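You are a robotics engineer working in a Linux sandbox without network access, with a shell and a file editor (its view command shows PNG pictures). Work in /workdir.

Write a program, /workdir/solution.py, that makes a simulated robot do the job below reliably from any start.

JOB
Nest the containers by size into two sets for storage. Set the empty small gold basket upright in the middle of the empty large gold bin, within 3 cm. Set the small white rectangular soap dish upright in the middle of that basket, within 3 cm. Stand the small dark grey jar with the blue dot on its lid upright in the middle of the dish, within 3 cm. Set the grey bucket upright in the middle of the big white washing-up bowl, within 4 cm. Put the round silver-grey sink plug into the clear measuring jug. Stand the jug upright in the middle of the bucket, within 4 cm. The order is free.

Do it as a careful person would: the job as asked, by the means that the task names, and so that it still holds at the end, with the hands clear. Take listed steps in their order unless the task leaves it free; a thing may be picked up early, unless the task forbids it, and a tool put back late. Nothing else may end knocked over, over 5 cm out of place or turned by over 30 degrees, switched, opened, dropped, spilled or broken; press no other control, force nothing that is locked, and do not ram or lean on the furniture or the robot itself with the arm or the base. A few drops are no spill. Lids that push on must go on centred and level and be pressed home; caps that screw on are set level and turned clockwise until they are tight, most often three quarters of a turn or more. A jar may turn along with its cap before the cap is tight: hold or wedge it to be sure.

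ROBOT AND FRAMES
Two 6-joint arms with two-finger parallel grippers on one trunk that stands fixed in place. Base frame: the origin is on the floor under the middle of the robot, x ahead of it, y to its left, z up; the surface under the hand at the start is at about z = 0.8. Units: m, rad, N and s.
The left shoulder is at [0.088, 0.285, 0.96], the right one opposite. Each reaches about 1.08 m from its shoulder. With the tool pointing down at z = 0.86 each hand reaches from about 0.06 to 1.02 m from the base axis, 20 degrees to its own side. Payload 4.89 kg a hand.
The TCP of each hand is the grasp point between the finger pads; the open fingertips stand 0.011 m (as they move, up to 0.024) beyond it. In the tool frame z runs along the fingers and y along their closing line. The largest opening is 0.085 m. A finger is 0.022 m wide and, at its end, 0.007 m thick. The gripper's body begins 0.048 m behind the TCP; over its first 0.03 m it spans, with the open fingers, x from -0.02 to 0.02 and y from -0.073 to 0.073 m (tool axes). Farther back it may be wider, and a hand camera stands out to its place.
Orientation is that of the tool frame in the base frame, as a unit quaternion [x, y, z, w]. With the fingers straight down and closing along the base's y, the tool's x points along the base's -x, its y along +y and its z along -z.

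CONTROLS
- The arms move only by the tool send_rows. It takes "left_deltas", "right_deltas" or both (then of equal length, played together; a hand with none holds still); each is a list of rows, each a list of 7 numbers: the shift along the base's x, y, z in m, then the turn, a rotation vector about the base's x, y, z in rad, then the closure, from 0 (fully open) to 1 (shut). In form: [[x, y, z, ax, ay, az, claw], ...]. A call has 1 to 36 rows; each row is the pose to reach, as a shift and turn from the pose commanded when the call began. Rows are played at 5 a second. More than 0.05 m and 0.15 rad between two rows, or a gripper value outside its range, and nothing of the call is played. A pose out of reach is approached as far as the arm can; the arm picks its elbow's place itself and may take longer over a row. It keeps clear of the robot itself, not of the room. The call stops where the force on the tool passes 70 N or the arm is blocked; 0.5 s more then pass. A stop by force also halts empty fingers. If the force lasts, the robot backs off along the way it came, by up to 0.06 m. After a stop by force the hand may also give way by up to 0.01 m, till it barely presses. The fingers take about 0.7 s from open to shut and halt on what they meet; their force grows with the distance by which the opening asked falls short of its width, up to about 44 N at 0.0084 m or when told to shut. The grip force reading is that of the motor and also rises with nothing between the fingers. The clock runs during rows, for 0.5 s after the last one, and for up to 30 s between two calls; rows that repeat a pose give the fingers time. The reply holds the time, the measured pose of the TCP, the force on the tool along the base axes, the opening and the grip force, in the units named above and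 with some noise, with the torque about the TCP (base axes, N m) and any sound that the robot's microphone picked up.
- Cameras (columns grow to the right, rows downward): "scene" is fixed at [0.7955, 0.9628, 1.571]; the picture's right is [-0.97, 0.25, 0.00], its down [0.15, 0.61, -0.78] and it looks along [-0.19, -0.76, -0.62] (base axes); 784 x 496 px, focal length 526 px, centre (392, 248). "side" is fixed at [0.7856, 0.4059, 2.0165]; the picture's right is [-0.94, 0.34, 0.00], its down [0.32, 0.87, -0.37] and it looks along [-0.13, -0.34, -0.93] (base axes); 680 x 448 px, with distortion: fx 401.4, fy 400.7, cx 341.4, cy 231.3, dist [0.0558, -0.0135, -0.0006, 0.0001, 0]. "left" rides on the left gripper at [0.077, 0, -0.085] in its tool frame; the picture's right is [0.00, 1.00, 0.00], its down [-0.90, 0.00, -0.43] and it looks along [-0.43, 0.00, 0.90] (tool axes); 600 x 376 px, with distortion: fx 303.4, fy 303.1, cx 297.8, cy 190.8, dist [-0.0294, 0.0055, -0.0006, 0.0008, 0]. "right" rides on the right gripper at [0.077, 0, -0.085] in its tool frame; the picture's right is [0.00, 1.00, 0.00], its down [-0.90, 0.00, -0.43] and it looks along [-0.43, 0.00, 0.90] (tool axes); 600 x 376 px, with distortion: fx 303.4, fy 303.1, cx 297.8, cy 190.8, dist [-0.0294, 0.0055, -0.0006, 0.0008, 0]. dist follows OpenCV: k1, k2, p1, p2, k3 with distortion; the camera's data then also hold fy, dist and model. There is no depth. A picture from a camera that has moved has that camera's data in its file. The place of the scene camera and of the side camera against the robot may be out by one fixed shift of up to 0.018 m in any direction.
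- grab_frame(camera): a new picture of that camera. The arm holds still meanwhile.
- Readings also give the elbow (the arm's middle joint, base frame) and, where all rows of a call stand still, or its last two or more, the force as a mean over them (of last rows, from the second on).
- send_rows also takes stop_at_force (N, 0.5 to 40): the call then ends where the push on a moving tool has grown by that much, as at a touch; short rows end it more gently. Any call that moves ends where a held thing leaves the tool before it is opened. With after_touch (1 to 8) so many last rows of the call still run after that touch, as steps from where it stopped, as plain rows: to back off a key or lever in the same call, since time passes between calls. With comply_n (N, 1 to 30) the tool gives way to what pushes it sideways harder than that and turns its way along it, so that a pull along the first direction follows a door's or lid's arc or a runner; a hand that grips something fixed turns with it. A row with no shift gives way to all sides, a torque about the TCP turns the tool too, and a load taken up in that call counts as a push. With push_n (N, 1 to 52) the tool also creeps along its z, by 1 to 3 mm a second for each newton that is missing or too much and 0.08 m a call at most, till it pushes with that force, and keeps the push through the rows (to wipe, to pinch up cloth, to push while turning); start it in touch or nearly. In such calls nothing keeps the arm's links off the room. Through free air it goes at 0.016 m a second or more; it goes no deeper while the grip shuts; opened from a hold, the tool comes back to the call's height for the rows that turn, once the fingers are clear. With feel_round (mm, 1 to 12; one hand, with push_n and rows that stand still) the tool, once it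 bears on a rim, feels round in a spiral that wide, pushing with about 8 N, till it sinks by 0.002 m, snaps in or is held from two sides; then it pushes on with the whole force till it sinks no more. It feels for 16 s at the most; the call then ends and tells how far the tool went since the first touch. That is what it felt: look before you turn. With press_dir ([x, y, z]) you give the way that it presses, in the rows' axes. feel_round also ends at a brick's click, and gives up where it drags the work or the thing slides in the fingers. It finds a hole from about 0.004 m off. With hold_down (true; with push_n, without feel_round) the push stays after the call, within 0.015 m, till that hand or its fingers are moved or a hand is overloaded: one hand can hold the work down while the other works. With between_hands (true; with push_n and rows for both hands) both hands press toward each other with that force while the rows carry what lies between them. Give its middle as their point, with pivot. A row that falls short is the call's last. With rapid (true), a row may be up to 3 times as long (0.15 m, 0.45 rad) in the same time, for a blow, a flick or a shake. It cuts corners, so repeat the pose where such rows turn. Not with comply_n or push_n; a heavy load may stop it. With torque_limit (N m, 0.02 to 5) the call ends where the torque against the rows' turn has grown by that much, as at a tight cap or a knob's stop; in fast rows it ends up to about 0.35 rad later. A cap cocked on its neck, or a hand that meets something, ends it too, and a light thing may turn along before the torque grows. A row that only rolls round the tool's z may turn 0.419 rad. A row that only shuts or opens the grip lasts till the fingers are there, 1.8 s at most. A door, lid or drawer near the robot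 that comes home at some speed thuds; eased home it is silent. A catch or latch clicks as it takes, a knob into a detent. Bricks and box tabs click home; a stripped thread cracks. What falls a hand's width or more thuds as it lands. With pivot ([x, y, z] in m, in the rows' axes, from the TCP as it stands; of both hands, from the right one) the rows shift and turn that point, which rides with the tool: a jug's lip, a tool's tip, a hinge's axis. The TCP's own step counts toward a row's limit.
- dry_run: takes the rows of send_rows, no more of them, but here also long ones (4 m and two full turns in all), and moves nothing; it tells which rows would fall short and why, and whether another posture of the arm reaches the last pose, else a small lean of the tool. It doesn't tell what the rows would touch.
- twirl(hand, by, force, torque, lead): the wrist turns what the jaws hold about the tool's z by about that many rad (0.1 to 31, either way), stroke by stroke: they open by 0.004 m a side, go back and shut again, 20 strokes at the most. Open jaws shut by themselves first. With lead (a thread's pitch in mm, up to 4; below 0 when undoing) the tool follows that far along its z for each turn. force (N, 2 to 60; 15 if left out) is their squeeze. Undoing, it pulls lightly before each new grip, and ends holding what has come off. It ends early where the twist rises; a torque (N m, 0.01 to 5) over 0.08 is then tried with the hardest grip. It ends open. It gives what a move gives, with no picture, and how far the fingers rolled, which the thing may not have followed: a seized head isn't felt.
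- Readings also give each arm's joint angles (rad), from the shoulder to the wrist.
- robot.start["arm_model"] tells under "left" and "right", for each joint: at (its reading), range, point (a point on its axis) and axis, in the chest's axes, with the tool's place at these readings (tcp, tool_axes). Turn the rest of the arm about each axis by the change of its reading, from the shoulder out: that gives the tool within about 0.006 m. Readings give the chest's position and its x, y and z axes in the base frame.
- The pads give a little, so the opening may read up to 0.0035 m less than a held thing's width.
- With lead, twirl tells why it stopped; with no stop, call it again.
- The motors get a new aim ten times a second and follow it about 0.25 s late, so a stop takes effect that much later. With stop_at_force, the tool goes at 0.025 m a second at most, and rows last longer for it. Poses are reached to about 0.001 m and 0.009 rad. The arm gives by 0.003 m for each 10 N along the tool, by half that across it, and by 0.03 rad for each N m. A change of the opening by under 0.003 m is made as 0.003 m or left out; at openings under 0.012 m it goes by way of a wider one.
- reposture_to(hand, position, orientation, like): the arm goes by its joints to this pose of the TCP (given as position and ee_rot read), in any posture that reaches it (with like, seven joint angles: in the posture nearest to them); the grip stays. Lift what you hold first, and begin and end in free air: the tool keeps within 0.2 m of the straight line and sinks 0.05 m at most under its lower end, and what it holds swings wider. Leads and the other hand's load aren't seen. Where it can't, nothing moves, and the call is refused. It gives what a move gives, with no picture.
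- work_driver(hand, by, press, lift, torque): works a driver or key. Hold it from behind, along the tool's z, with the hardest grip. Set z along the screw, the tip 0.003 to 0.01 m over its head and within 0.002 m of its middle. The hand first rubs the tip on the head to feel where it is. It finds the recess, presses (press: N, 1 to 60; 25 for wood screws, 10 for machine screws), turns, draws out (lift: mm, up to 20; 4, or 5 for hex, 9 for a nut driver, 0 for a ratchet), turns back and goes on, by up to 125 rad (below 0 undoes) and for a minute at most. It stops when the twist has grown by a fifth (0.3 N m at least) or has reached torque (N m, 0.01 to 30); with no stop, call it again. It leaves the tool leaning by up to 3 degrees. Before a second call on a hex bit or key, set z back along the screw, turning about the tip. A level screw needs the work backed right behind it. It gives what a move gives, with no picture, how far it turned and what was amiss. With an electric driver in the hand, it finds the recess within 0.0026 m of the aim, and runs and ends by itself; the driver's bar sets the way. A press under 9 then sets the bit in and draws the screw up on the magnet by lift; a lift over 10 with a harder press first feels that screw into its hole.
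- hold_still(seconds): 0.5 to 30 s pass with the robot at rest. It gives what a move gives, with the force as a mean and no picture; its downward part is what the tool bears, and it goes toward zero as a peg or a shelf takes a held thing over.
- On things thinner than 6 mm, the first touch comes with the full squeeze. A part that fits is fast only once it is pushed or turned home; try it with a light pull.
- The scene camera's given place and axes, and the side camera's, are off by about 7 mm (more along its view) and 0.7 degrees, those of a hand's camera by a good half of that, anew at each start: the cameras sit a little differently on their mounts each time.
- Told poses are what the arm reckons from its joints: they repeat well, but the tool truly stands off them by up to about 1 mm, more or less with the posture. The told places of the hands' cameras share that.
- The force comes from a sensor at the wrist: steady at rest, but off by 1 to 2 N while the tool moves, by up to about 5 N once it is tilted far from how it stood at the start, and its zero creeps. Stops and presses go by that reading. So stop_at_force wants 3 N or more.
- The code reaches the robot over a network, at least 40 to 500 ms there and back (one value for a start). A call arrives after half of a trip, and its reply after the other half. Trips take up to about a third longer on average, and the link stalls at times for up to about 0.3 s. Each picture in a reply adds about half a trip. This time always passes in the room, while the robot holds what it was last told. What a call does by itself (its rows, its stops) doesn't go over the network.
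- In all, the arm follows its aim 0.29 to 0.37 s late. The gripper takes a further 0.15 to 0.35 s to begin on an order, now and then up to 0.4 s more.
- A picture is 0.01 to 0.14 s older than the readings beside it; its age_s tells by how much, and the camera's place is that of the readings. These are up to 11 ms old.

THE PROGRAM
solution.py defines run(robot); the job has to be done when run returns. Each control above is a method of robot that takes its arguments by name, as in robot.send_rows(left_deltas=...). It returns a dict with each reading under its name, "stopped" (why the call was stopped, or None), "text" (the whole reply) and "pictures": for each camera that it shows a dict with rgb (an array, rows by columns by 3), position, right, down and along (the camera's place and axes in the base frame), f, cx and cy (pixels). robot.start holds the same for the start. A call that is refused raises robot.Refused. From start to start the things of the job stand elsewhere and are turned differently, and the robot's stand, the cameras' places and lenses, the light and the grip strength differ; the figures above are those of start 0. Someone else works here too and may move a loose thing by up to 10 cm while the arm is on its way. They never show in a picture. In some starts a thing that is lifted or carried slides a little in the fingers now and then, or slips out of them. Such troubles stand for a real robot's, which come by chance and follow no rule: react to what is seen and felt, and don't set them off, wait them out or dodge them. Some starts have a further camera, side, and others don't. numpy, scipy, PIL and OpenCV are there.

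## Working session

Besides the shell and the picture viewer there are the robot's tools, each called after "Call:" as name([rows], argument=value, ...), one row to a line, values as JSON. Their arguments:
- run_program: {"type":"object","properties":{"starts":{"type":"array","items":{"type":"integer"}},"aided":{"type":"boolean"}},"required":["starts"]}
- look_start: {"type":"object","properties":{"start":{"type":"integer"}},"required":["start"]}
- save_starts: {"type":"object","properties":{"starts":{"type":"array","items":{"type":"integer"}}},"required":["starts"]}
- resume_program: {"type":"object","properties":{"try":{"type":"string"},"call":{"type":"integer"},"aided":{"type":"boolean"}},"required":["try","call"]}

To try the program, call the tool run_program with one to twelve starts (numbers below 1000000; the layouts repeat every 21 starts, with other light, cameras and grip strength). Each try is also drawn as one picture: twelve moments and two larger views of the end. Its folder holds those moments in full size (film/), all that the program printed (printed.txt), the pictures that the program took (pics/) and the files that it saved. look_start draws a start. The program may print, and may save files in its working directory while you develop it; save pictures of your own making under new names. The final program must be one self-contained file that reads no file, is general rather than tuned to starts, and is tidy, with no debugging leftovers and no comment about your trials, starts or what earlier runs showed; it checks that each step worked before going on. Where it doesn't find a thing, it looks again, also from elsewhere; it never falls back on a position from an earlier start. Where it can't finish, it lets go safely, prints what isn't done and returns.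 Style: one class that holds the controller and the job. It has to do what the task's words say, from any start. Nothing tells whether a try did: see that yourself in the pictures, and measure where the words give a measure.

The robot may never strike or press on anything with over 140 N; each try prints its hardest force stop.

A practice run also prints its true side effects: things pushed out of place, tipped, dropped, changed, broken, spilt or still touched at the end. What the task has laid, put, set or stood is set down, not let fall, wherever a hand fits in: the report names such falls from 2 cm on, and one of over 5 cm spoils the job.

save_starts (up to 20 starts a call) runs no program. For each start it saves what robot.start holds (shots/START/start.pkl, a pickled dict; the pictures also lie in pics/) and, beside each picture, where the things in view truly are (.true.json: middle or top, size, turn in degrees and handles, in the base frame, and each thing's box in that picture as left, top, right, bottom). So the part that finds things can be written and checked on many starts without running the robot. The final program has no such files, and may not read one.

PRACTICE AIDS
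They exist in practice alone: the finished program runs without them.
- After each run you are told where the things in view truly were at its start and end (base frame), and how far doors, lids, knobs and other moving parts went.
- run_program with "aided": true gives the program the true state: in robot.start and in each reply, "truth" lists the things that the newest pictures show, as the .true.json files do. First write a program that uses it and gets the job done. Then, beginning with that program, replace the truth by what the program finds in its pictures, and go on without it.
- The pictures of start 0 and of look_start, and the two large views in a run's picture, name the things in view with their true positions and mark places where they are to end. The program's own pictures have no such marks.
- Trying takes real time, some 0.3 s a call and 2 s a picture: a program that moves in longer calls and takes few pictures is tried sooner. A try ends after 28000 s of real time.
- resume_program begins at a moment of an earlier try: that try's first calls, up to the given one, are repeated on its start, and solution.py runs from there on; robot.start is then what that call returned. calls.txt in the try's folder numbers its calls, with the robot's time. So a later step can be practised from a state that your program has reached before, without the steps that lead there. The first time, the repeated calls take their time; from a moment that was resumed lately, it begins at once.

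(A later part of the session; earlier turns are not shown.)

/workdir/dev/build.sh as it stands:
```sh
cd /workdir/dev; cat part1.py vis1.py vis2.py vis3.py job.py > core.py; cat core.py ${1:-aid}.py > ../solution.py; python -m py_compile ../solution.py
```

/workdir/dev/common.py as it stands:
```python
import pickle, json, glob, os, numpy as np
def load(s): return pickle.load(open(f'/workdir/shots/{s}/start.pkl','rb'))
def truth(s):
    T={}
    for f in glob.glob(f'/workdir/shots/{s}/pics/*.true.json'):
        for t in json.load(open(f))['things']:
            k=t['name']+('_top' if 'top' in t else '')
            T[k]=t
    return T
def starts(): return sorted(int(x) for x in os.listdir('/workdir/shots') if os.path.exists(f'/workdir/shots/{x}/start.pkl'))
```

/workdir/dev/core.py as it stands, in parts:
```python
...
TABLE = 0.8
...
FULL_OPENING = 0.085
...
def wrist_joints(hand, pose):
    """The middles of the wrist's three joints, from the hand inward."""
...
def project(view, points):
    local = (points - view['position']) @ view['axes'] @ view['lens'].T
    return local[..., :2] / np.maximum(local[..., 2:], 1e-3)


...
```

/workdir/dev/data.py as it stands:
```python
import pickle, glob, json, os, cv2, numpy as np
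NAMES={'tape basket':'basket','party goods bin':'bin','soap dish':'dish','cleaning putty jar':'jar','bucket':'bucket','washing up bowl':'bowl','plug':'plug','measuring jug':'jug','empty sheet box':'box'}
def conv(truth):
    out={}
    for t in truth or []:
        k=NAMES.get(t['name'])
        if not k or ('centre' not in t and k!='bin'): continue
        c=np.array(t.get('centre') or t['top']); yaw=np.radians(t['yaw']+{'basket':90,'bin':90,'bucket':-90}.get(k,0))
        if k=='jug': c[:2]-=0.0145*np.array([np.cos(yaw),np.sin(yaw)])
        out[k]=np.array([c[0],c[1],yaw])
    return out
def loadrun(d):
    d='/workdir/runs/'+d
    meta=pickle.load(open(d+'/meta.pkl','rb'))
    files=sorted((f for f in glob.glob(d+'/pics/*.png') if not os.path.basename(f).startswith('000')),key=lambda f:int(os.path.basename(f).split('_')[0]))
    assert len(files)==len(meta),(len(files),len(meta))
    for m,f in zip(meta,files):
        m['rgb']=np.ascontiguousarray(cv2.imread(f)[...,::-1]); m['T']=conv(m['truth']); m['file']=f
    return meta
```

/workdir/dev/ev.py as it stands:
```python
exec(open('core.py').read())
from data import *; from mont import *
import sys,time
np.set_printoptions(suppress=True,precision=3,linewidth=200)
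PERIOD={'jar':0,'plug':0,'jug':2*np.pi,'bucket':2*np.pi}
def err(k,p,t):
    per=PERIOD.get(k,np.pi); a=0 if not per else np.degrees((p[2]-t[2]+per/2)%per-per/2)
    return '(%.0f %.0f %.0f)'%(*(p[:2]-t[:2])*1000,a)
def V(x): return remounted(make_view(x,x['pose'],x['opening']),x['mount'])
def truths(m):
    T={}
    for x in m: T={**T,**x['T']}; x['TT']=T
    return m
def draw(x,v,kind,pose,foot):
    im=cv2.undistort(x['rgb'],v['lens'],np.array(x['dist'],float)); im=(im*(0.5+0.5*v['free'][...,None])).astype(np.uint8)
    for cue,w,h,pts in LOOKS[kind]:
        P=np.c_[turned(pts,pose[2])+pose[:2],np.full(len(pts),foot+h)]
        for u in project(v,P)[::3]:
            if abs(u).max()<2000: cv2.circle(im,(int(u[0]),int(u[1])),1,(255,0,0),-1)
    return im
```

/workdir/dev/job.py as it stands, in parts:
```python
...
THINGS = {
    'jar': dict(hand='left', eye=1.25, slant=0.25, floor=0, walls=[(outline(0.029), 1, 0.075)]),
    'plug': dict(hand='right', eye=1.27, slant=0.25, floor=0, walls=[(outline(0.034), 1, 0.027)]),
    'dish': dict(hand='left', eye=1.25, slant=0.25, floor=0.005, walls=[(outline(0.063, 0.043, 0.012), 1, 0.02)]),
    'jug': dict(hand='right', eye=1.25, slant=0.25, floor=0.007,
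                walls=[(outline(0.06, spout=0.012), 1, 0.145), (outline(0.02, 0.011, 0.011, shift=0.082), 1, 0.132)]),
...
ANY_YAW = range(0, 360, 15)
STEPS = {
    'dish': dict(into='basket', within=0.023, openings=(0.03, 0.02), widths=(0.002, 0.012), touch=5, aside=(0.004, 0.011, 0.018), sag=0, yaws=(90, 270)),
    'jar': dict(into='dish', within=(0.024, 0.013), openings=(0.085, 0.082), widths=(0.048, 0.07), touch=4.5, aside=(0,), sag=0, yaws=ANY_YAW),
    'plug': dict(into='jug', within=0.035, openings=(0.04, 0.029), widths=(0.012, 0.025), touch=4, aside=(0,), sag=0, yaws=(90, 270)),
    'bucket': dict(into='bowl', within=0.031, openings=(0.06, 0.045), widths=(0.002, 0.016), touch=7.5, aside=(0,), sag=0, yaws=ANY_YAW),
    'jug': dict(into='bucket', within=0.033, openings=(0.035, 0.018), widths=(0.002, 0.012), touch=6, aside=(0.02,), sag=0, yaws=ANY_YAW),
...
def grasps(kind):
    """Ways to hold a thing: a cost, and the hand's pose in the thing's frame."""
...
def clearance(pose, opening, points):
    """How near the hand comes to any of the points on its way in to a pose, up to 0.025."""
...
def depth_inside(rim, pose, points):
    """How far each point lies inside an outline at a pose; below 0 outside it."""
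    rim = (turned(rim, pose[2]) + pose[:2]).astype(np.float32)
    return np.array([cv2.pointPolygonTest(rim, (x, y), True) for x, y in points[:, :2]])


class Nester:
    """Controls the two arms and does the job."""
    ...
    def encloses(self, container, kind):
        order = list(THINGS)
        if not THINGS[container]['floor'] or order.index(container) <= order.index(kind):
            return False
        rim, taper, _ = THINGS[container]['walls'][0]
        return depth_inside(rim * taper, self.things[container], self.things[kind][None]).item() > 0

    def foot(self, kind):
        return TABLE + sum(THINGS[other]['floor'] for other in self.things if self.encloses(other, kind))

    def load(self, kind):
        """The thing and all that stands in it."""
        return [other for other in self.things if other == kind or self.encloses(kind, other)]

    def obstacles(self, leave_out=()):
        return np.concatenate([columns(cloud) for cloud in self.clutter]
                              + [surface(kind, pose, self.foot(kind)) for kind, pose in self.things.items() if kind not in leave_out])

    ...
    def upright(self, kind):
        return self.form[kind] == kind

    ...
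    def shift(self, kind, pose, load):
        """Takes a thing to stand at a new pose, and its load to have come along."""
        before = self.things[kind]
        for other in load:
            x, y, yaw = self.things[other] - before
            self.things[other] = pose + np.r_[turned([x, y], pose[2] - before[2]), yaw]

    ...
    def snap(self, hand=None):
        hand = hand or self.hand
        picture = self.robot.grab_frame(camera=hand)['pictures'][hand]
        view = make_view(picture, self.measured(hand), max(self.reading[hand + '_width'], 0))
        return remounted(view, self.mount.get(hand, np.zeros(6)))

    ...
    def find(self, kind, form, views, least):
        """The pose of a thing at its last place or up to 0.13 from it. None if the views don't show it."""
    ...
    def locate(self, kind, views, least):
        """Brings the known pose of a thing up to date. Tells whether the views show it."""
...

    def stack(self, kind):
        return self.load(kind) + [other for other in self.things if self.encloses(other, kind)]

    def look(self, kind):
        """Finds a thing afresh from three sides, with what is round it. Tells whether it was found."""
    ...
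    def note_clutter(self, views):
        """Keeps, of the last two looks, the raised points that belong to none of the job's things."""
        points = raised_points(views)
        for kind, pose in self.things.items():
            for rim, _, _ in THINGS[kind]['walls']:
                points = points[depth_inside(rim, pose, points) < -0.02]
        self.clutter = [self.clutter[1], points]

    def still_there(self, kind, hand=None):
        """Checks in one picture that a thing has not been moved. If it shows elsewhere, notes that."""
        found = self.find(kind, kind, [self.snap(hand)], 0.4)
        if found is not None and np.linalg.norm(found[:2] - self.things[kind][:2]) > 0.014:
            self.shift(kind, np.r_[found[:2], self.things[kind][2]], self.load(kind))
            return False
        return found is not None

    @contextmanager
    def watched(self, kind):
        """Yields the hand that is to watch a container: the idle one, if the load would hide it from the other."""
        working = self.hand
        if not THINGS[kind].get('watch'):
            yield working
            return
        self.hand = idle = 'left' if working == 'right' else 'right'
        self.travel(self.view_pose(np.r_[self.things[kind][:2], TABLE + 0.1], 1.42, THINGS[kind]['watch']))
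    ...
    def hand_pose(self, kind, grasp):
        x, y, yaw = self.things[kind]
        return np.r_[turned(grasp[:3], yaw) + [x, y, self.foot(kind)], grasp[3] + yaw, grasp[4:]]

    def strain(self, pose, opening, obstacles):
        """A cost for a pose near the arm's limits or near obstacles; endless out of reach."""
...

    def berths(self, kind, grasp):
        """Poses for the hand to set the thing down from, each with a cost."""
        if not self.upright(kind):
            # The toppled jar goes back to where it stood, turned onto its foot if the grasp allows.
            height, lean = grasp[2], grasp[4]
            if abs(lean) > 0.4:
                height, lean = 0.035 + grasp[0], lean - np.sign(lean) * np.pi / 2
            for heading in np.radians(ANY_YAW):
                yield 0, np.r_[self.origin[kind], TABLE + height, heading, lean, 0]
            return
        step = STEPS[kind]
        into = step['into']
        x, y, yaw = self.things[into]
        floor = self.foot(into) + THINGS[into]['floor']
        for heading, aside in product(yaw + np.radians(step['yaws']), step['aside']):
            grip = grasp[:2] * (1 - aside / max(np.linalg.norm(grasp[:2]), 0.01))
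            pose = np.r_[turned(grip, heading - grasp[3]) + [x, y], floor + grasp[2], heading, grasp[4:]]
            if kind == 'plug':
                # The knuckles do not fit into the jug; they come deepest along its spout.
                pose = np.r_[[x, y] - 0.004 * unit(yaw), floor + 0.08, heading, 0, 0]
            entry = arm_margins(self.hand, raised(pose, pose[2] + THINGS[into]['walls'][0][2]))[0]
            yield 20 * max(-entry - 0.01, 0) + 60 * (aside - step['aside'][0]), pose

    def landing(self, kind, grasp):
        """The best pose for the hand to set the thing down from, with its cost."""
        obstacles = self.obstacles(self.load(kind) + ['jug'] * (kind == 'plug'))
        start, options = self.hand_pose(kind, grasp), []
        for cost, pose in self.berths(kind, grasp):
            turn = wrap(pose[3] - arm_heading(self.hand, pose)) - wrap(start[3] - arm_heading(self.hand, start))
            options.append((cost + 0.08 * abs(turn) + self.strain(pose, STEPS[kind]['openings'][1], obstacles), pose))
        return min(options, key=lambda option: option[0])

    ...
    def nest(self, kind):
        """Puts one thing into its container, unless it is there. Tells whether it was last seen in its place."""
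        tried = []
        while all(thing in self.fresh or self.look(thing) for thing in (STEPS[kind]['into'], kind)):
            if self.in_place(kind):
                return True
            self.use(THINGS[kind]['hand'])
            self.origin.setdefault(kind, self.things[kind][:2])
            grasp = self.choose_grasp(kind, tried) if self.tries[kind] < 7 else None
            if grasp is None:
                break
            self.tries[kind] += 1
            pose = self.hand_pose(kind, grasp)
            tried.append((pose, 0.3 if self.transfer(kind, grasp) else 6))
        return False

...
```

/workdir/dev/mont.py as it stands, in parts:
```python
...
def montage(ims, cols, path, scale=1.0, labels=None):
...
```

View /workdir/view/a.png

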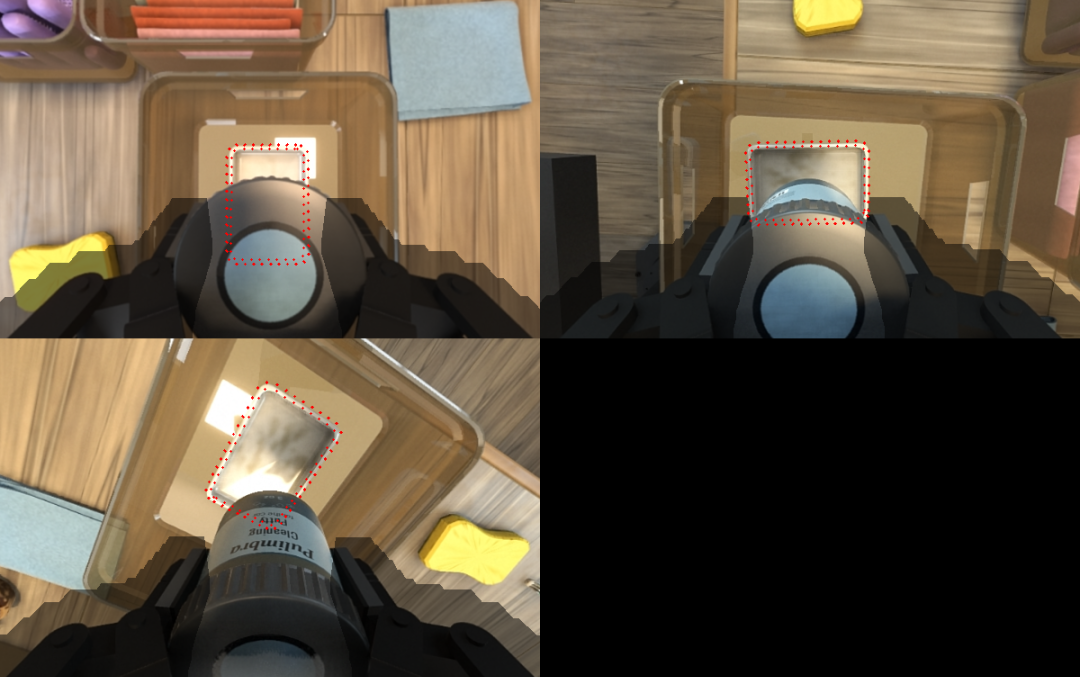

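```bash
cd /workdir/dev; sed -n '/drop/,+6p' ../runs/016_start10/log.txt | cut -c1-200; python - <<'E'
s=open('job.py').read()
def rep(a,b):
    global s
    assert s.count(a)==1,(a,s.count(a))
    s=s.replace(a,b)
rep("points = points[depth_inside(rim, pose, points) < -0.02]","points = points[depth_inside(rim, pose, points) < (-0.02 if self.upright(kind) else -0.035)]")
a=s.index('    def still_there('); b=s.index('    @contextmanager')
s=s[:a]+'''    def still_there(self, kind, hand=None):
        """Checks in one picture that a thing, or if it is hidden its container, has not been moved."""
        view = self.snap(hand)
        for thing in [kind] + self.containers(kind):
            found = self.find(thing, thing, [view], 0.4)
            if found is not None:
                moved = np.linalg.norm(found[:2] - self.things[thing][:2]) > 0.014
                if moved:
                    self.shift(thing, np.r_[found[:2], self.things[thing][2]], self.load(thing))
                return not moved
        return False

'''+s[b:]
rep('''    def stack(self, kind):
        return self.load(kind) + [other for other in self.things if self.encloses(other, kind)]

''','')
rep('''    def foot(self, kind):
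        return TABLE + sum(THINGS[other]['floor'] for other in self.things if self.encloses(other, kind))
''','''    def containers(self, kind):
        return [other for other in THINGS if other in self.things and self.encloses(other, kind)]

    def foot(self, kind):
        return TABLE + sum(THINGS[other]['floor'] for other in self.containers(kind))
''')
rep('''    def obstacles(self''','''    def stack(self, kind):
        return self.load(kind) + self.containers(kind)

    def obstacles(self''')
a=s.index("            # The toppled jar goes back"); b=s.index("        step = STEPS[kind]\n        into")
s=s[:a]+'''            # The toppled jar goes back to where it stood: onto its foot, or else laid handy for the next grasp.
            lean = grasp[4]
            for heading in np.radians(ANY_YAW):
                if abs(lean) > 0.4:
                    yield 0, np.r_[self.origin[kind], TABLE + 0.035 + grasp[0], heading, lean - np.sign(lean) * np.pi / 2, 0]
                else:
                    pose = np.r_[self.origin[kind], TABLE + grasp[2], heading, lean, 0]
                    yield self.strain(np.r_[pose[:3], heading - grasp[3] + np.pi, 0.6, 0], FULL_OPENING, obstacles), pose
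            return
'''+s[b:]
rep("def berths(self, kind, grasp):","def berths(self, kind, grasp, obstacles):")
rep("in self.berths(kind, grasp):","in self.berths(kind, grasp, obstacles):")
open('job.py','w').write(s)
E
sh build.sh; cat > e9.py <<'E'
exec(open('ev.py').read())
import common
class R: start=common.load(0)
for r,call in (('016_start0',124),('016_start2',85),('016_start10',83),('016_start44',83),('016_start44',106),('015_start73',81)):
    m=truths(loadrun(r))
    xs=[x for x in m if x['tag']=='look jar' and x['call']<=call][-3:]; vs=[V(x) for x in xs]
    n=Nester(R); n.things={k:v.copy() for k,v in xs[0]['things'].items()}; n.origin['jar']=m[0]['T'].get('jar',m[12]['TT']['jar'])[:2]
    n.locate('jar',vs,0.5); n.note_clutter(vs); print(r,n.form['jar'],n.things['jar'])
    ob=n.obstacles(['jar'])
    for c,g in grasps('toppled jar'):
        p=n.hand_pose('jar',g); j=wrist_joints('left',p); cl,l=n.landing('jar',g)
        print('  lean %.2f strain %.2f clear %.3f wrist %.3f z %.3f land %.2f'%(g[4],n.strain(p,0.085,ob),clearance(p,0.085,ob),cdist(j,ob).min()-0.06,j[:,2].min(),cl),l[3:5])
E
python e9.py
```

```text
[69 189] drop False [ 0.43  0.21  0.95  2.89 -1.   -0.01]
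[71 191]   short [ 0.061 -0.016 -0.041] z 0.955 w 0.0851 [2.0, 0.5, 0.2] None
[77 201] look dish True 3 dish(-1 -0 0°)1.05 basket(-0 -1 0°)1.16 z0.803 tilt0
[83 210] look toppled jar True 3 jar(-1 -1 0°)0.95 z0.791 tilt89
[83 210]   grasp [0.42 0.24 0.83 5.97 0.75 0.  ] clear 0.000 land [ 0.45  0.18  0.84  4.45 -0.82  0.  ] cost 1.47 clear 0.006 0.6s
[85 220]   short [ 0.001 -0.     0.103] z 0.988 w 0.0851 [2.1, 0.3, 0.2] None
[85 220]   take failed 0.0851
016_start0 toppled jar [ 0.547  0.281 -0.524]
  lean 0.45 strain 10.00 clear 0.000 wrist 0.045 z 1.048 land 0.17 [ 0.524 -1.121]
  lean 0.60 strain 10.02 clear 0.000 wrist 0.025 z 1.030 land 0.16 [ 0.785 -0.971]
  lean 0.75 strain 10.06 clear 0.000 wrist 0.003 z 1.007 land 0.15 [ 0.785 -0.821]
  lean -0.75 strain 10.00 clear 0.000 wrist 0.003 z 1.007 land 0.08 [0.524 0.821]
  lean -0.90 strain 10.00 clear 0.000 wrist -0.024 z 0.980 land 0.06 [0.262 0.671]
  lean -0.15 strain 0.00 clear 0.025 wrist 0.091 z 1.069 land 0.08 [ 0.524 -0.15 ]
  lean -0.30 strain 0.00 clear 0.024 wrist 0.068 z 1.061 land 0.08 [ 0.524 -0.3  ]
  lean -0.15 strain 0.00 clear 0.025 wrist 0.079 z 1.057 land 0.13 [ 1.047 -0.15 ]
  lean -0.30 strain 0.00 clear 0.025 wrist 0.058 z 1.036 land 0.13 [ 1.047 -0.3  ]
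016_start2 toppled jar [0.525 0.25  3.633]
  lean 0.45 strain 0.00 clear 0.025 wrist 0.037 z 1.014 land 0.02 [ 0.262 -1.121]
  lean 0.60 strain 0.35 clear 0.025 wrist 0.015 z 0.987 land 0.02 [ 0.262 -0.971]
  lean 0.75 strain 10.00 clear 0.025 wrist -0.000 z 0.955 land 0.02 [ 0.262 -0.821]
  lean -0.75 strain 10.00 clear 0.025 wrist -0.000 z 0.955 land 0.16 [3.403 0.821]
  lean -0.90 strain 10.00 clear 0.025 wrist 0.002 z 0.919 land 0.12 [3.403 0.671]
  lean -0.15 strain 0.00 clear 0.025 wrist 0.081 z 1.057 land 0.03 [ 3.927 -0.15 ]
  lean -0.30 strain 0.00 clear 0.025 wrist 0.060 z 1.038 land 0.03 [ 3.927 -0.3  ]
  lean -0.15 strain 0.38 clear 0.014 wrist 0.109 z 1.069 land 0.03 [ 0.785 -0.15 ]
  lean -0.30 strain 1.22 clear 0.007 wrist 0.095 z 1.061 land 0.03 [ 0.785 -0.3  ]
016_start10 toppled jar [0.43  0.237 2.824]
  lean 0.45 strain 1.62 clear 0.006 wrist 0.029 z 1.006 land 0.06 [ 0.262 -1.121]
  lean 0.60 strain 10.00 clear 0.001 wrist -0.003 z 0.975 land 0.06 [ 0.262 -0.971]
  lean 0.75 strain 10.00 clear 0.000 wrist -0.024 z 0.941 land 0.06 [ 0.262 -0.821]
  lean -0.75 strain 10.11 clear 0.000 wrist -0.024 z 0.941 land 0.15 [0.785 0.821]
  lean -0.90 strain inf clear 0.000 wrist -0.013 z 0.904 land 0.13 [1.047 0.671]
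  lean -0.15 strain 0.32 clear 0.018 wrist 0.085 z 1.055 land 0.13 [ 1.047 -0.15 ]
  lean -0.30 strain 0.61 clear 0.013 wrist 0.067 z 1.032 land 0.13 [ 1.047 -0.3  ]
  lean -0.15 strain 0.00 clear 0.025 wrist 0.109 z 1.069 land 0.08 [ 0.524 -0.15 ]
  lean -0.30 strain 0.00 clear 0.025 wrist 0.107 z 1.061 land 0.08 [ 0.524 -0.3  ]
016_start44 toppled jar [0.547 0.185 5.051]
  lean 0.45 strain 10.00 clear 0.000 wrist 0.045 z 1.048 land 0.22 [ 0.262 -1.121]
  lean 0.60 strain 10.00 clear 0.000 wrist 0.030 z 1.030 land 0.16 [ 0.262 -0.971]
  lean 0.75 strain 10.00 clear 0.000 wrist 0.006 z 1.007 land 0.16 [ 0.262 -0.821]
  lean -0.75 strain 10.00 clear 0.000 wrist 0.006 z 1.007 land 0.15 [0.785 0.821]
  lean -0.90 strain 10.00 clear 0.000 wrist -0.028 z 0.980 land 0.15 [0.785 0.671]
  lean -0.15 strain 0.30 clear 0.015 wrist 0.077 z 1.069 land 0.08 [ 4.189 -0.15 ]
  lean -0.30 strain 6.31 clear 0.001 wrist 0.060 z 1.061 land 0.08 [ 4.189 -0.3  ]
  lean -0.15 strain 6.06 clear 0.001 wrist 0.085 z 1.062 land 0.08 [ 1.047 -0.15 ]
  lean -0.30 strain 0.54 clear 0.012 wrist 0.077 z 1.049 land 0.08 [ 1.047 -0.3  ]
016_start44 toppled jar [ 0.55   0.231 -1.061]
  lean 0.45 strain 10.00 clear 0.000 wrist 0.044 z 1.048 land 0.23 [ 0.262 -1.121]
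  lean 0.60 strain 10.00 clear 0.000 wrist 0.026 z 1.030 land 0.15 [ 0.262 -0.971]
  lean 0.75 strain 10.00 clear 0.000 wrist 0.006 z 1.007 land 0.15 [ 0.262 -0.821]
  lean -0.75 strain 10.00 clear 0.000 wrist 0.006 z 1.007 land 0.15 [0.785 0.821]
  lean -0.90 strain 10.00 clear 0.000 wrist -0.022 z 0.980 land 0.15 [0.785 0.671]
  lean -0.15 strain 0.03 clear 0.022 wrist 0.090 z 1.069 land 0.09 [ 4.189 -0.15 ]
  lean -0.30 strain 0.02 clear 0.023 wrist 0.067 z 1.061 land 0.08 [ 4.189 -0.3  ]
  lean -0.15 strain 0.01 clear 0.023 wrist 0.091 z 1.061 land 0.08 [ 1.047 -0.15 ]
  lean -0.30 strain 0.00 clear 0.025 wrist 0.078 z 1.046 land 0.08 [ 1.047 -0.3  ]
015_start73 toppled jar [0.482 0.243 1.254]
  lean 0.45 strain 2.66 clear 0.004 wrist 0.080 z 1.048 land 0.21 [ 0.524 -1.121]
  lean 0.60 strain 10.00 clear 0.000 wrist 0.068 z 1.030 land 0.05 [ 3.927 -0.971]
  lean 0.75 strain 10.00 clear 0.000 wrist 0.054 z 1.007 land 0.01 [ 4.189 -0.821]
  lean -0.75 strain 10.00 clear 0.000 wrist 0.054 z 1.007 land 0.02 [0.785 0.821]
  lean -0.90 strain 10.00 clear 0.000 wrist 0.040 z 0.980 land 0.00 [1.047 0.671]
  lean -0.15 strain 0.00 clear 0.025 wrist 0.105 z 1.069 land 0.00 [ 1.047 -0.15 ]
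  lean -0.30 strain 0.07 clear 0.020 wrist 0.094 z 1.061 land 0.00 [ 1.047 -0.3  ]
  lean -0.15 strain 0.00 clear 0.025 wrist 0.090 z 1.068 land 0.00 [ 4.189 -0.15 ]
  lean -0.30 strain 0.00 clear 0.025 wrist 0.082 z 1.060 land 0.00 [ 4.189 -0.3  ]
```

```bash
cd /workdir/dev; sed -i 's/if self.tries\[kind\] < 7/if self.tries[kind] < 8/' job.py; python - <<'E'
s=open('x1.tail').read()
s=s.replace("if kind=='dish' and abs(np.arctan2(abs(g[1]),g[0])-np.pi/2)<0.9: continue","pass")
s=s.replace("jl=r.choice([0,0.32,0.48])","jl=r.choice([0.32,0.48,0.64]); pl=0.64")
s=s.replace("q[4]=-1.0; q[3]=r.uniform(-3,3) ","q[4]=-1.0")
s=s.replace("q[3]=r.uniform(1.2,3.2)*r.choice([-1,1])","q[3]=r.uniform(-1.8,1.8)")
s=s.replace("q[4]=-0.9","q[4]=-1.0; q[0]+=0.01")
open('x1.tail','w').write(s)
E
cat aid.py x1.tail > x1.py; sh build.sh x1
```

```text
(no output)
```

Call:
run_program(starts=[1,3,45,48,52], aided=true)

```text
start 1: the program ran to its end; ended at 412 s after 158 calls; force stops 0; side effects: none; picture: runs/017_start1/film.png
truly, at the start (base frame, m): tape basket middle [0.405, 0.341, 0.859], turned -90.0 degrees; party goods bin top [1.0, 0.129, 0.803], turned -91.0 degrees; soap dish middle [0.45, 0.042, 0.81], turned -90.0 degrees; tape basket top [0.405, 0.341, 0.803], turned -90.0 degrees; cleaning putty jar middle [0.5, 0.18, 0.835], turned -90.0 degrees; soap dish top [0.45, 0.042, 0.805], turned -90.0 degrees; bucket middle [0.92, -0.18, 0.932], turned -90.0 degrees; basin top [0.509, -0.254, 0.804], turned -179.0 degrees; plug middle [0.716, -0.575, 0.813], turned -97.0 degrees; measuring jug middle [0.609, 0.045, 0.872], turned 10.0 degrees; bucket top [0.92, -0.18, 0.804], turned -90.0 degrees; washing up bowl middle [0.509, -0.254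, 0.875], turned -179.0 degrees; bucket handle middle [0.787, -0.18, 1.038], turned to 93.0 degrees (shut 93.0, open -93.0); cleaning putty jar lid middle [0.5, 0.18, 0.869], turned -90.0 degrees; cleaning rag middle [0.634, 0.221, 0.805], its own corners [[0.57, 0.288, 0.801], [0.569, 0.284, 0.803], [0.566, 0.283, 0.805], [0.575, 0.289, 0.808]], 27% lying open; round dusting brush middle [0.758, 0.16, 0.825], turned -90.0 degrees
truly, at the end (base frame, m): tape basket middle [0.405, 0.341, 0.859], turned -90.0 degrees; party goods bin top [1.0, 0.129, 0.803], turned -91.0 degrees; soap dish middle [0.407, 0.338, 0.813], turned -90.0 degrees; tape basket top [0.405, 0.341, 0.803], turned -90.0 degrees; cleaning putty jar middle [0.406, 0.339, 0.843], turned -1.0 degrees; soap dish top [0.407, 0.338, 0.808], turned -90.0 degrees; bucket middle [0.92, -0.18, 0.932], turned -90.0 degrees; basin top [0.509, -0.254, 0.804], turned -179.0 degrees; plug middle [0.59, 0.054, 0.817], turned -44.0 degrees; measuring jug middle [0.609, 0.045, 0.872], turned 10.0 degrees; bucket top [0.92, -0.18, 0.804], turned -90.0 degrees; empty sheet box middle [0.42, -0.52, 0.865], turned -110.0 degrees; cleaning putty jar lid middle [0.406, 0.339, 0.877], turned -1.0 degrees; washing up bowl middle [0.509, -0.254, 0.875], turned -179.0 degrees
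truly, parts that move: bucket handle turns from 93 (shut) to -93 (open) degrees: 93 at the start, 93 to 93 on the way, 93 at the end; staple remover handle turns from 0 (shut) to 16 (open) degrees: -0 at the start, -0 to -0 on the way, -0 at the end

start 3: the program ran to its end; ended at 444 s after 180 calls; force stops 0; side effects: none; picture: runs/017_start3/film.png
truly, at the start (base frame, m): tape basket middle [0.503, 0.438, 0.859], turned -90.0 degrees; party goods bin top [1.05, 0.129, 0.803], turned -91.0 degrees; soap dish middle [0.478, 0.06, 0.81], turned -90.0 degrees; tape basket top [0.503, 0.438, 0.803], turned -90.0 degrees; cleaning putty jar middle [0.55, 0.18, 0.835], turned -90.0 degrees; soap dish top [0.478, 0.06, 0.805], turned -90.0 degrees; bucket middle [0.97, -0.18, 0.932], turned -90.0 degrees; basin top [0.549, -0.274, 0.804], turned -175.0 degrees; plug middle [0.752, -0.572, 0.813], turned -34.0 degrees; measuring jug middle [0.654, -0.007, 0.872], turned -176.0 degrees; bucket top [0.97, -0.18, 0.804], turned -90.0 degrees; cleaning putty jar lid middle [0.55, 0.18, 0.869], turned -90.0 degrees; washing up bowl middle [0.549, -0.274, 0.875], turned -175.0 degrees; bucket handle middle [0.837, -0.18, 1.038], turned to 93.0 degrees (shut 93.0, open -93.0); cleaning rag middle [0.684, 0.221, 0.805], its own corners [[0.62, 0.288, 0.801], [0.619, 0.284, 0.803], [0.616, 0.283, 0.805], [0.625, 0.289, 0.808]], 27% lying open; empty sheet box middle [0.47, -0.52, 0.865], turned -110.0 degrees
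truly, at the end (base frame, m): tape basket middle [0.503, 0.438, 0.859], turned -90.0 degrees; party goods bin top [1.05, 0.129, 0.803], turned -91.0 degrees; soap dish middle [0.506, 0.438, 0.813], turned -90.0 degrees; tape basket top [0.503, 0.438, 0.803], turned -90.0 degrees; cleaning putty jar middle [0.505, 0.437, 0.843], turned 3.0 degrees; soap dish top [0.506, 0.438, 0.808], turned -90.0 degrees; bucket middle [0.97, -0.18, 0.932], turned -90.0 degrees; basin top [0.549, -0.274, 0.804], turned -175.0 degrees; plug middle [0.671, 0.004, 0.817], turned 23.0 degrees; measuring jug middle [0.655, -0.008, 0.872], turned -175.0 degrees; bucket top [0.97, -0.18, 0.804], turned -90.0 degrees; cleaning putty jar lid middle [0.505, 0.437, 0.877], turned 3.0 degrees; empty sheet box middle [0.47, -0.52, 0.865], turned -110.0 degrees; washing up bowl middle [0.549, -0.274, 0.875], turned -175.0 degrees
truly, parts that move: bucket handle turns from 93 (shut) to -93 (open) degrees: 93 at the start, 93 to 93 on the way, 93 at the end; staple remover handle turns from 0 (shut) to 16 (open) degrees: -0 at the start, -0 to -0 on the way, -0 at the end

start 45: the program ran to its end; ended at 417 s after 164 calls; force stops 0; side effects: none; picture: runs/017_start45/film.png
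truly, at the start (base frame, m): tape basket middle [0.503, 0.438, 0.859], turned -90.0 degrees; party goods bin top [1.05, 0.13, 0.803], turned -91.0 degrees; soap dish middle [0.478, 0.06, 0.81], turned -90.0 degrees; tape basket top [0.503, 0.438, 0.803], turned -90.0 degrees; cleaning putty jar middle [0.55, 0.18, 0.835], turned -90.0 degrees; soap dish top [0.478, 0.06, 0.805], turned -90.0 degrees; bucket middle [0.97, -0.18, 0.932], turned -90.0 degrees; basin top [0.549, -0.274, 0.804], turned -175.0 degrees; plug middle [0.752, -0.572, 0.813], turned -34.0 degrees; measuring jug middle [0.654, -0.007, 0.872], turned -176.0 degrees; bucket top [0.97, -0.18, 0.804], turned -90.0 degrees; washing up bowl middle [0.549, -0.274, 0.875], turned -175.0 degrees; bucket handle middle [0.837, -0.18, 1.038], turned to 93.0 degrees (shut 93.0, open -93.0); cleaning putty jar lid middle [0.55, 0.18, 0.869], turned -90.0 degrees
truly, at the end (base frame, m): tape basket middle [0.503, 0.438, 0.859], turned -90.0 degrees; party goods bin top [1.05, 0.13, 0.803], turned -91.0 degrees; soap dish middle [0.507, 0.438, 0.813], turned -90.0 degrees; tape basket top [0.503, 0.438, 0.803], turned -90.0 degrees; cleaning putty jar middle [0.506, 0.439, 0.843], turned -39.0 degrees; soap dish top [0.507, 0.438, 0.808], turned -90.0 degrees; bucket middle [0.97, -0.18, 0.932], turned -90.0 degrees; basin top [0.549, -0.274, 0.804], turned -175.0 degrees; plug middle [0.673, -0.006, 0.817], turned 25.0 degrees; measuring jug middle [0.656, -0.014, 0.872], turned -177.0 degrees; bucket top [0.97, -0.18, 0.804], turned -90.0 degrees; cleaning putty jar lid middle [0.506, 0.439, 0.877], turned -39.0 degrees; empty sheet box middle [0.47, -0.52, 0.865], turned -110.0 degrees; washing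 up bowl middle [0.549, -0.274, 0.875], turned -175.0 degrees
truly, parts that move: bucket handle turns from 93 (shut) to -93 (open) degrees: 93 at the start, 93 to 93 on the way, 93 at the end; staple remover handle turns from 0 (shut) to 16 (open) degrees: -0 at the start, -0 to -0 on the way, -0 at the end

start 48: the program ran to its end; ended at 463 s after 185 calls; force stops 0; side effects: none; picture: runs/017_start48/film.png
truly, at the start (base frame, m): tape basket middle [0.467, 0.343, 0.859], turned -90.0 degrees; party goods bin top [1.05, 0.129, 0.803], turned -91.0 degrees; soap dish middle [0.428, 0.051, 0.81], turned -90.0 degrees; tape basket top [0.467, 0.343, 0.803], turned -90.0 degrees; cleaning putty jar middle [0.55, 0.18, 0.835], turned -90.0 degrees; soap dish top [0.428, 0.051, 0.805], turned -90.0 degrees; bucket middle [0.931, -0.177, 0.932], turned -177.0 degrees; basin top [0.577, -0.205, 0.804], turned -178.0 degrees; plug middle [0.791, -0.574, 0.813], turned 14.0 degrees; measuring jug middle [0.685, 0.05, 0.872], turned 0.0 degrees; bucket top [0.931, -0.177, 0.804], turned -177.0 degrees; cleaning putty jar lid middle [0.55, 0.18, 0.869], turned -90.0 degrees; washing up bowl middle [0.577, -0.205, 0.875], turned -178.0 degrees; cleaning rag middle [0.684, 0.221, 0.805], its own corners [[0.62, 0.288, 0.801], [0.619, 0.284, 0.803], [0.616, 0.283, 0.805], [0.625, 0.289, 0.808]], 27% lying open; cleaning rag middle [0.67, 0.476, 0.836], its own corners [[0.7, 0.549, 0.806], [0.696, 0.546, 0.805], [0.692, 0.546, 0.804], [0.682, 0.549, 0.804]], 11% lying open
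truly, at the end (base frame, m): tape basket middle [0.467, 0.343, 0.859], turned -90.0 degrees; party goods bin top [1.05, 0.129, 0.803], turned -91.0 degrees; soap dish middle [0.463, 0.343, 0.813], turned -90.0 degrees; tape basket top [0.467, 0.343, 0.803], turned -90.0 degrees; cleaning putty jar middle [0.464, 0.344, 0.843], turned -11.0 degrees; soap dish top [0.463, 0.343, 0.808], turned -90.0 degrees; bucket middle [0.931, -0.177, 0.932], turned -177.0 degrees; basin top [0.577, -0.205, 0.804], turned -178.0 degrees; plug middle [0.666, 0.062, 0.817], turned 58.0 degrees; measuring jug middle [0.685, 0.05, 0.872], turned 0.0 degrees; bucket top [0.931, -0.177, 0.804], turned -177.0 degrees; empty sheet box middle [0.47, -0.52, 0.865], turned -110.0 degrees; cleaning putty jar lid middle [0.464, 0.344, 0.877], turned -11.0 degrees
truly, parts that move: bucket handle turns from 93 (shut) to -93 (open) degrees: 93 at the start, 93 to 93 on the way, 93 at the end; staple remover handle turns from 0 (shut) to 16 (open) degrees: -0 at the start, -0 to -0 on the way, -0 at the end

start 52: the program ran to its end; ended at 449 s after 185 calls; force stops 0; side effects: none; picture: runs/017_start52/film.png
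truly, at the start (base frame, m): tape basket middle [0.343, 0.428, 0.859], turned -90.0 degrees; party goods bin top [0.95, 0.129, 0.803], turned -91.0 degrees; soap dish middle [0.314, 0.049, 0.81], turned -90.0 degrees; tape basket top [0.343, 0.428, 0.803], turned -90.0 degrees; cleaning putty jar middle [0.45, 0.18, 0.835], turned -90.0 degrees; soap dish top [0.314, 0.049, 0.805], turned -90.0 degrees; bucket middle [0.87, -0.18, 0.932], turned -90.0 degrees; basin top [0.423, -0.213, 0.804], turned 91.0 degrees; plug middle [0.72, -0.579, 0.813], turned -75.0 degrees; measuring jug middle [0.585, 0.05, 0.872], turned 0.0 degrees; bucket top [0.87, -0.18, 0.804], turned -90.0 degrees; bucket handle middle [0.737, -0.18, 1.038], turned to 93.0 degrees (shut 93.0, open -93.0); washing up bowl middle [0.423, -0.213, 0.875], turned 91.0 degrees; cleaning putty jar lid middle [0.45, 0.18, 0.869], turned -90.0 degrees
truly, at the end (base frame, m): tape basket middle [0.343, 0.428, 0.859], turned -90.0 degrees; party goods bin top [0.95, 0.129, 0.803], turned -91.0 degrees; soap dish middle [0.345, 0.428, 0.813], turned -90.0 degrees; tape basket top [0.343, 0.428, 0.803], turned -90.0 degrees; cleaning putty jar middle [0.345, 0.429, 0.843], turned 115.0 degrees; soap dish top [0.345, 0.428, 0.808], turned -90.0 degrees; bucket middle [0.87, -0.18, 0.932], turned -90.0 degrees; basin top [0.423, -0.213, 0.804], turned 91.0 degrees; plug middle [0.567, 0.055, 0.817], turned -20.0 degrees; measuring jug middle [0.585, 0.048, 0.872], turned 0.0 degrees; bucket top [0.87, -0.18, 0.804], turned -90.0 degrees; cleaning putty jar lid middle [0.345, 0.429, 0.877], turned 115.0 degrees; empty sheet box middle [0.37, -0.52, 0.865], turned -110.0 degrees; cleaning rag middle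 [0.57, 0.476, 0.836], its own corners [[0.6, 0.549, 0.806], [0.596, 0.546, 0.805], [0.592, 0.546, 0.804], [0.582, 0.549, 0.804]], 11% lying open; cleaning rag middle [0.583, 0.473, 0.836], its own corners [[0.614, 0.541, 0.805], [0.611, 0.539, 0.804], [0.607, 0.539, 0.804], [0.601, 0.542, 0.807]], 13% lying open; cleaning rag middle [0.595, 0.479, 0.835], its own corners [[0.629, 0.544, 0.805], [0.626, 0.541, 0.804], [0.622, 0.541, 0.804], [0.616, 0.544, 0.806]], 15% lying open
truly, parts that move: bucket handle turns from 93 (shut) to -93 (open) degrees: 93 at the start, 93 to 93 on the way, 93 at the end; staple remover handle turns from 0 (shut) to 16 (open) degrees: -0 at the start, -0 to -0 on the way, -0 at the end
```

```bash
cd /workdir/runs; for s in 1 3 45 48 52; do echo == $s; grep -E 'leans|drop|toppled|failed|False|left the|None|miss|MOVED|result' 017_start$s/log.txt | cut -c1-130; grep -A1 'toppled' 017_start$s/log.txt | grep grasp | cut -c1-140; done
```

```text
== 1
[22 55] leans 0.64 0.32
[41 125]   take failed 0.0299
[43 128] !! MOVED dish [-0.005 -0.082] 0 look basket
[86 226]   take failed 0.0853
[89 242] drop False [ 0.47  0.15  0.94 -0.91 -0.99 -0.  ]
[157 403] result True True
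== 3
[22 50] leans 0.64 0.64
[40 111]   take failed 0.0295
[42 115] !! MOVED dish [-0.052  0.068] 0 look basket
[87 215] drop False [ 0.55  0.21  0.87  0.87 -1.    0.  ]
[101 238] look toppled jar True 3 jar(0 -1 0°)0.95 z0.791 tilt89
[179 437] result True True
[101 238]   grasp [0.57 0.22 0.83 3.98 0.75 0.  ] clear 0.000 land [ 0.55  0.18  0.84  4.19 -0.82  0.  ] cost 0.02 clear 0.025 0.1s
== 45
[22 50] leans 0.64 0.48
[69 183] drop False [ 0.57  0.19  0.87 -0.51 -1.    0.  ]
[83 205] look toppled jar True 3 jar(0 0 0°)0.98 z0.796 tilt88
[163 410] result True True
[83 205]   grasp [0.59 0.17 0.83 8.9  0.75 0.  ] clear 0.000 land [ 0.55  0.18  0.84  3.4  -0.82  0.  ] cost 0.78 clear 0.015 0.6s
== 48
[22 50] leans 0.64 0.32
[68 182] drop True [ 0.48  0.34  0.93 -0.01 -1.    0.  ]
[82 203] look toppled jar True 3 jar(-7 0 0°)0.65 dish(-1 0 -0°)0.90 basket(-1 -0 0°)1.10 z0.796 tilt70
[105 261] look toppled jar True 3 jar(-1 0 0°)0.97 z0.791 tilt89
[184 455] result True True
[82 203]   grasp [ 0.48  0.34  0.84 -0.01 -0.3   0.  ] clear 0.010 land [ 0.55  0.18  0.83  4.19 -0.3   0.  ] cost 0.26 clear 0.019 1.3s
[105 261]   grasp [0.54 0.17 0.83 1.05 0.75 0.  ] clear 0.022 land [ 0.55  0.18  0.84  4.19 -0.82  0.  ] cost 0.25 clear 0.025 0.6s
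== 52
[22 49] leans 0.64 0.64
[46 131]   short [0.    0.001 0.012] z 0.836 w 0.0048 [-0.4, -0.1, 2.2] None
[69 185] drop False [ 0.48  0.21  0.93 -1.19 -0.99  0.  ]
[83 205] look toppled jar True 3 jar(-1 1 0°)1.00 z0.796 tilt88
[106 257] look toppled jar True 3 jar(-1 1 0°)1.00 z0.796 tilt88
[184 442] result True True
[83 205]   grasp [ 0.47  0.18  0.83  4.78 -0.15  0.  ] clear 0.025 land [ 0.45  0.18  0.83  4.19 -0.15  0.  ] cost 0.05 clear 0.025 0.5s
[106 257]   grasp [0.45 0.17 0.83 1.05 0.6  0.  ] clear 0.025 land [ 0.45  0.18  0.84  0.79 -0.97  0.  ] cost 0.02 clear 0.025 0.2s
```

```bash
cd /workdir/dev; sed -n '/look jar/,+4p' ../runs/017_start1/log.txt | head -5 | cut -c1-170; cat > e9.py <<'E'
exec(open('ev.py').read())
import common
class R: start=common.load(0)
ims=[]
for r,call in (('017_start45',83),('017_start3',101)):
    m=truths(loadrun(r))
    n=Nester(R)
    for c in (call-6,call):
        xs=[x for x in m if x['tag'].startswith('look') and x['call']<=c][-3:]; vs=[V(x) for x in xs]
        n.things={k:v.copy() for k,v in xs[0]['things'].items()}
        if c==call: n.locate('jar',vs,0.5)
        n.note_clutter(vs)
    im=cv2.undistort(xs[0]['rgb'],vs[0]['lens'],np.array(xs[0]['dist'],float))
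    for cl,col in zip(n.clutter,((255,0,0),(0,255,0))):
        near=np.linalg.norm(cl[:,:2]-n.things['jar'][:2],axis=1)<0.1; print(cl[near]-np.r_[n.things['jar'][:2],TABLE])
        for u in project(vs[0],cl): cv2.circle(im,(int(u[0]),int(u[1])),1,col,-1)
    ims.append(im)
montage(ims,2,'../view/a.png')
E
python e9.py | head -40
```

```text
[80 209] look jar True 3 jar(1 -1 0°)1.01 z0.800 tilt0
[83 219]   glance jar True (-0 0 0°) 0.94 w 0.0853
[86 226]   take failed 0.0853
[89 242] drop False [ 0.47  0.15  0.94 -0.91 -0.99 -0.  ]
[97 255] look dish True 3 dish(-0 -0 0°)1.09 basket(0 -0 0°)1.07 z0.803 tilt0
[[ 0.006 -0.026  0.048]
 [ 0.006 -0.018  0.048]
 [ 0.014 -0.018  0.048]
 [ 0.014 -0.01   0.048]
 [ 0.014 -0.01   0.056]
 [ 0.014 -0.002  0.048]
 [ 0.014 -0.002  0.056]
 [ 0.014  0.006  0.048]
 [ 0.022 -0.01   0.048]
 [ 0.022 -0.002  0.048]
 [ 0.022  0.006  0.04 ]
 [ 0.022  0.006  0.048]
 [ 0.03  -0.01   0.048]
 [ 0.03  -0.01   0.056]
 [ 0.03  -0.002  0.048]
 [ 0.03  -0.002  0.056]
 [ 0.03   0.006  0.04 ]
 [ 0.03   0.006  0.048]
 [ 0.03   0.014  0.032]
 [ 0.03   0.014  0.04 ]
 [ 0.038 -0.002  0.048]
 [ 0.038  0.006  0.024]
 [ 0.038  0.006  0.032]
 [ 0.038  0.006  0.04 ]
 [ 0.046  0.006  0.024]
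 [ 0.046  0.006  0.032]]
[]
[[-0.014  0.014  0.048]
 [-0.006  0.014  0.048]
 [-0.006  0.014  0.056]
 [-0.006  0.022  0.04 ]
 [-0.006  0.022  0.048]
 [-0.006  0.03   0.032]
 [-0.006  0.03   0.04 ]
 [-0.006  0.038  0.032]
 [ 0.002  0.014  0.056]
 [ 0.002  0.022  0.048]
 [ 0.002  0.022  0.056]
 [ 0.002  0.03   0.04 ]
 [ 0.002  0.03   0.048]
```

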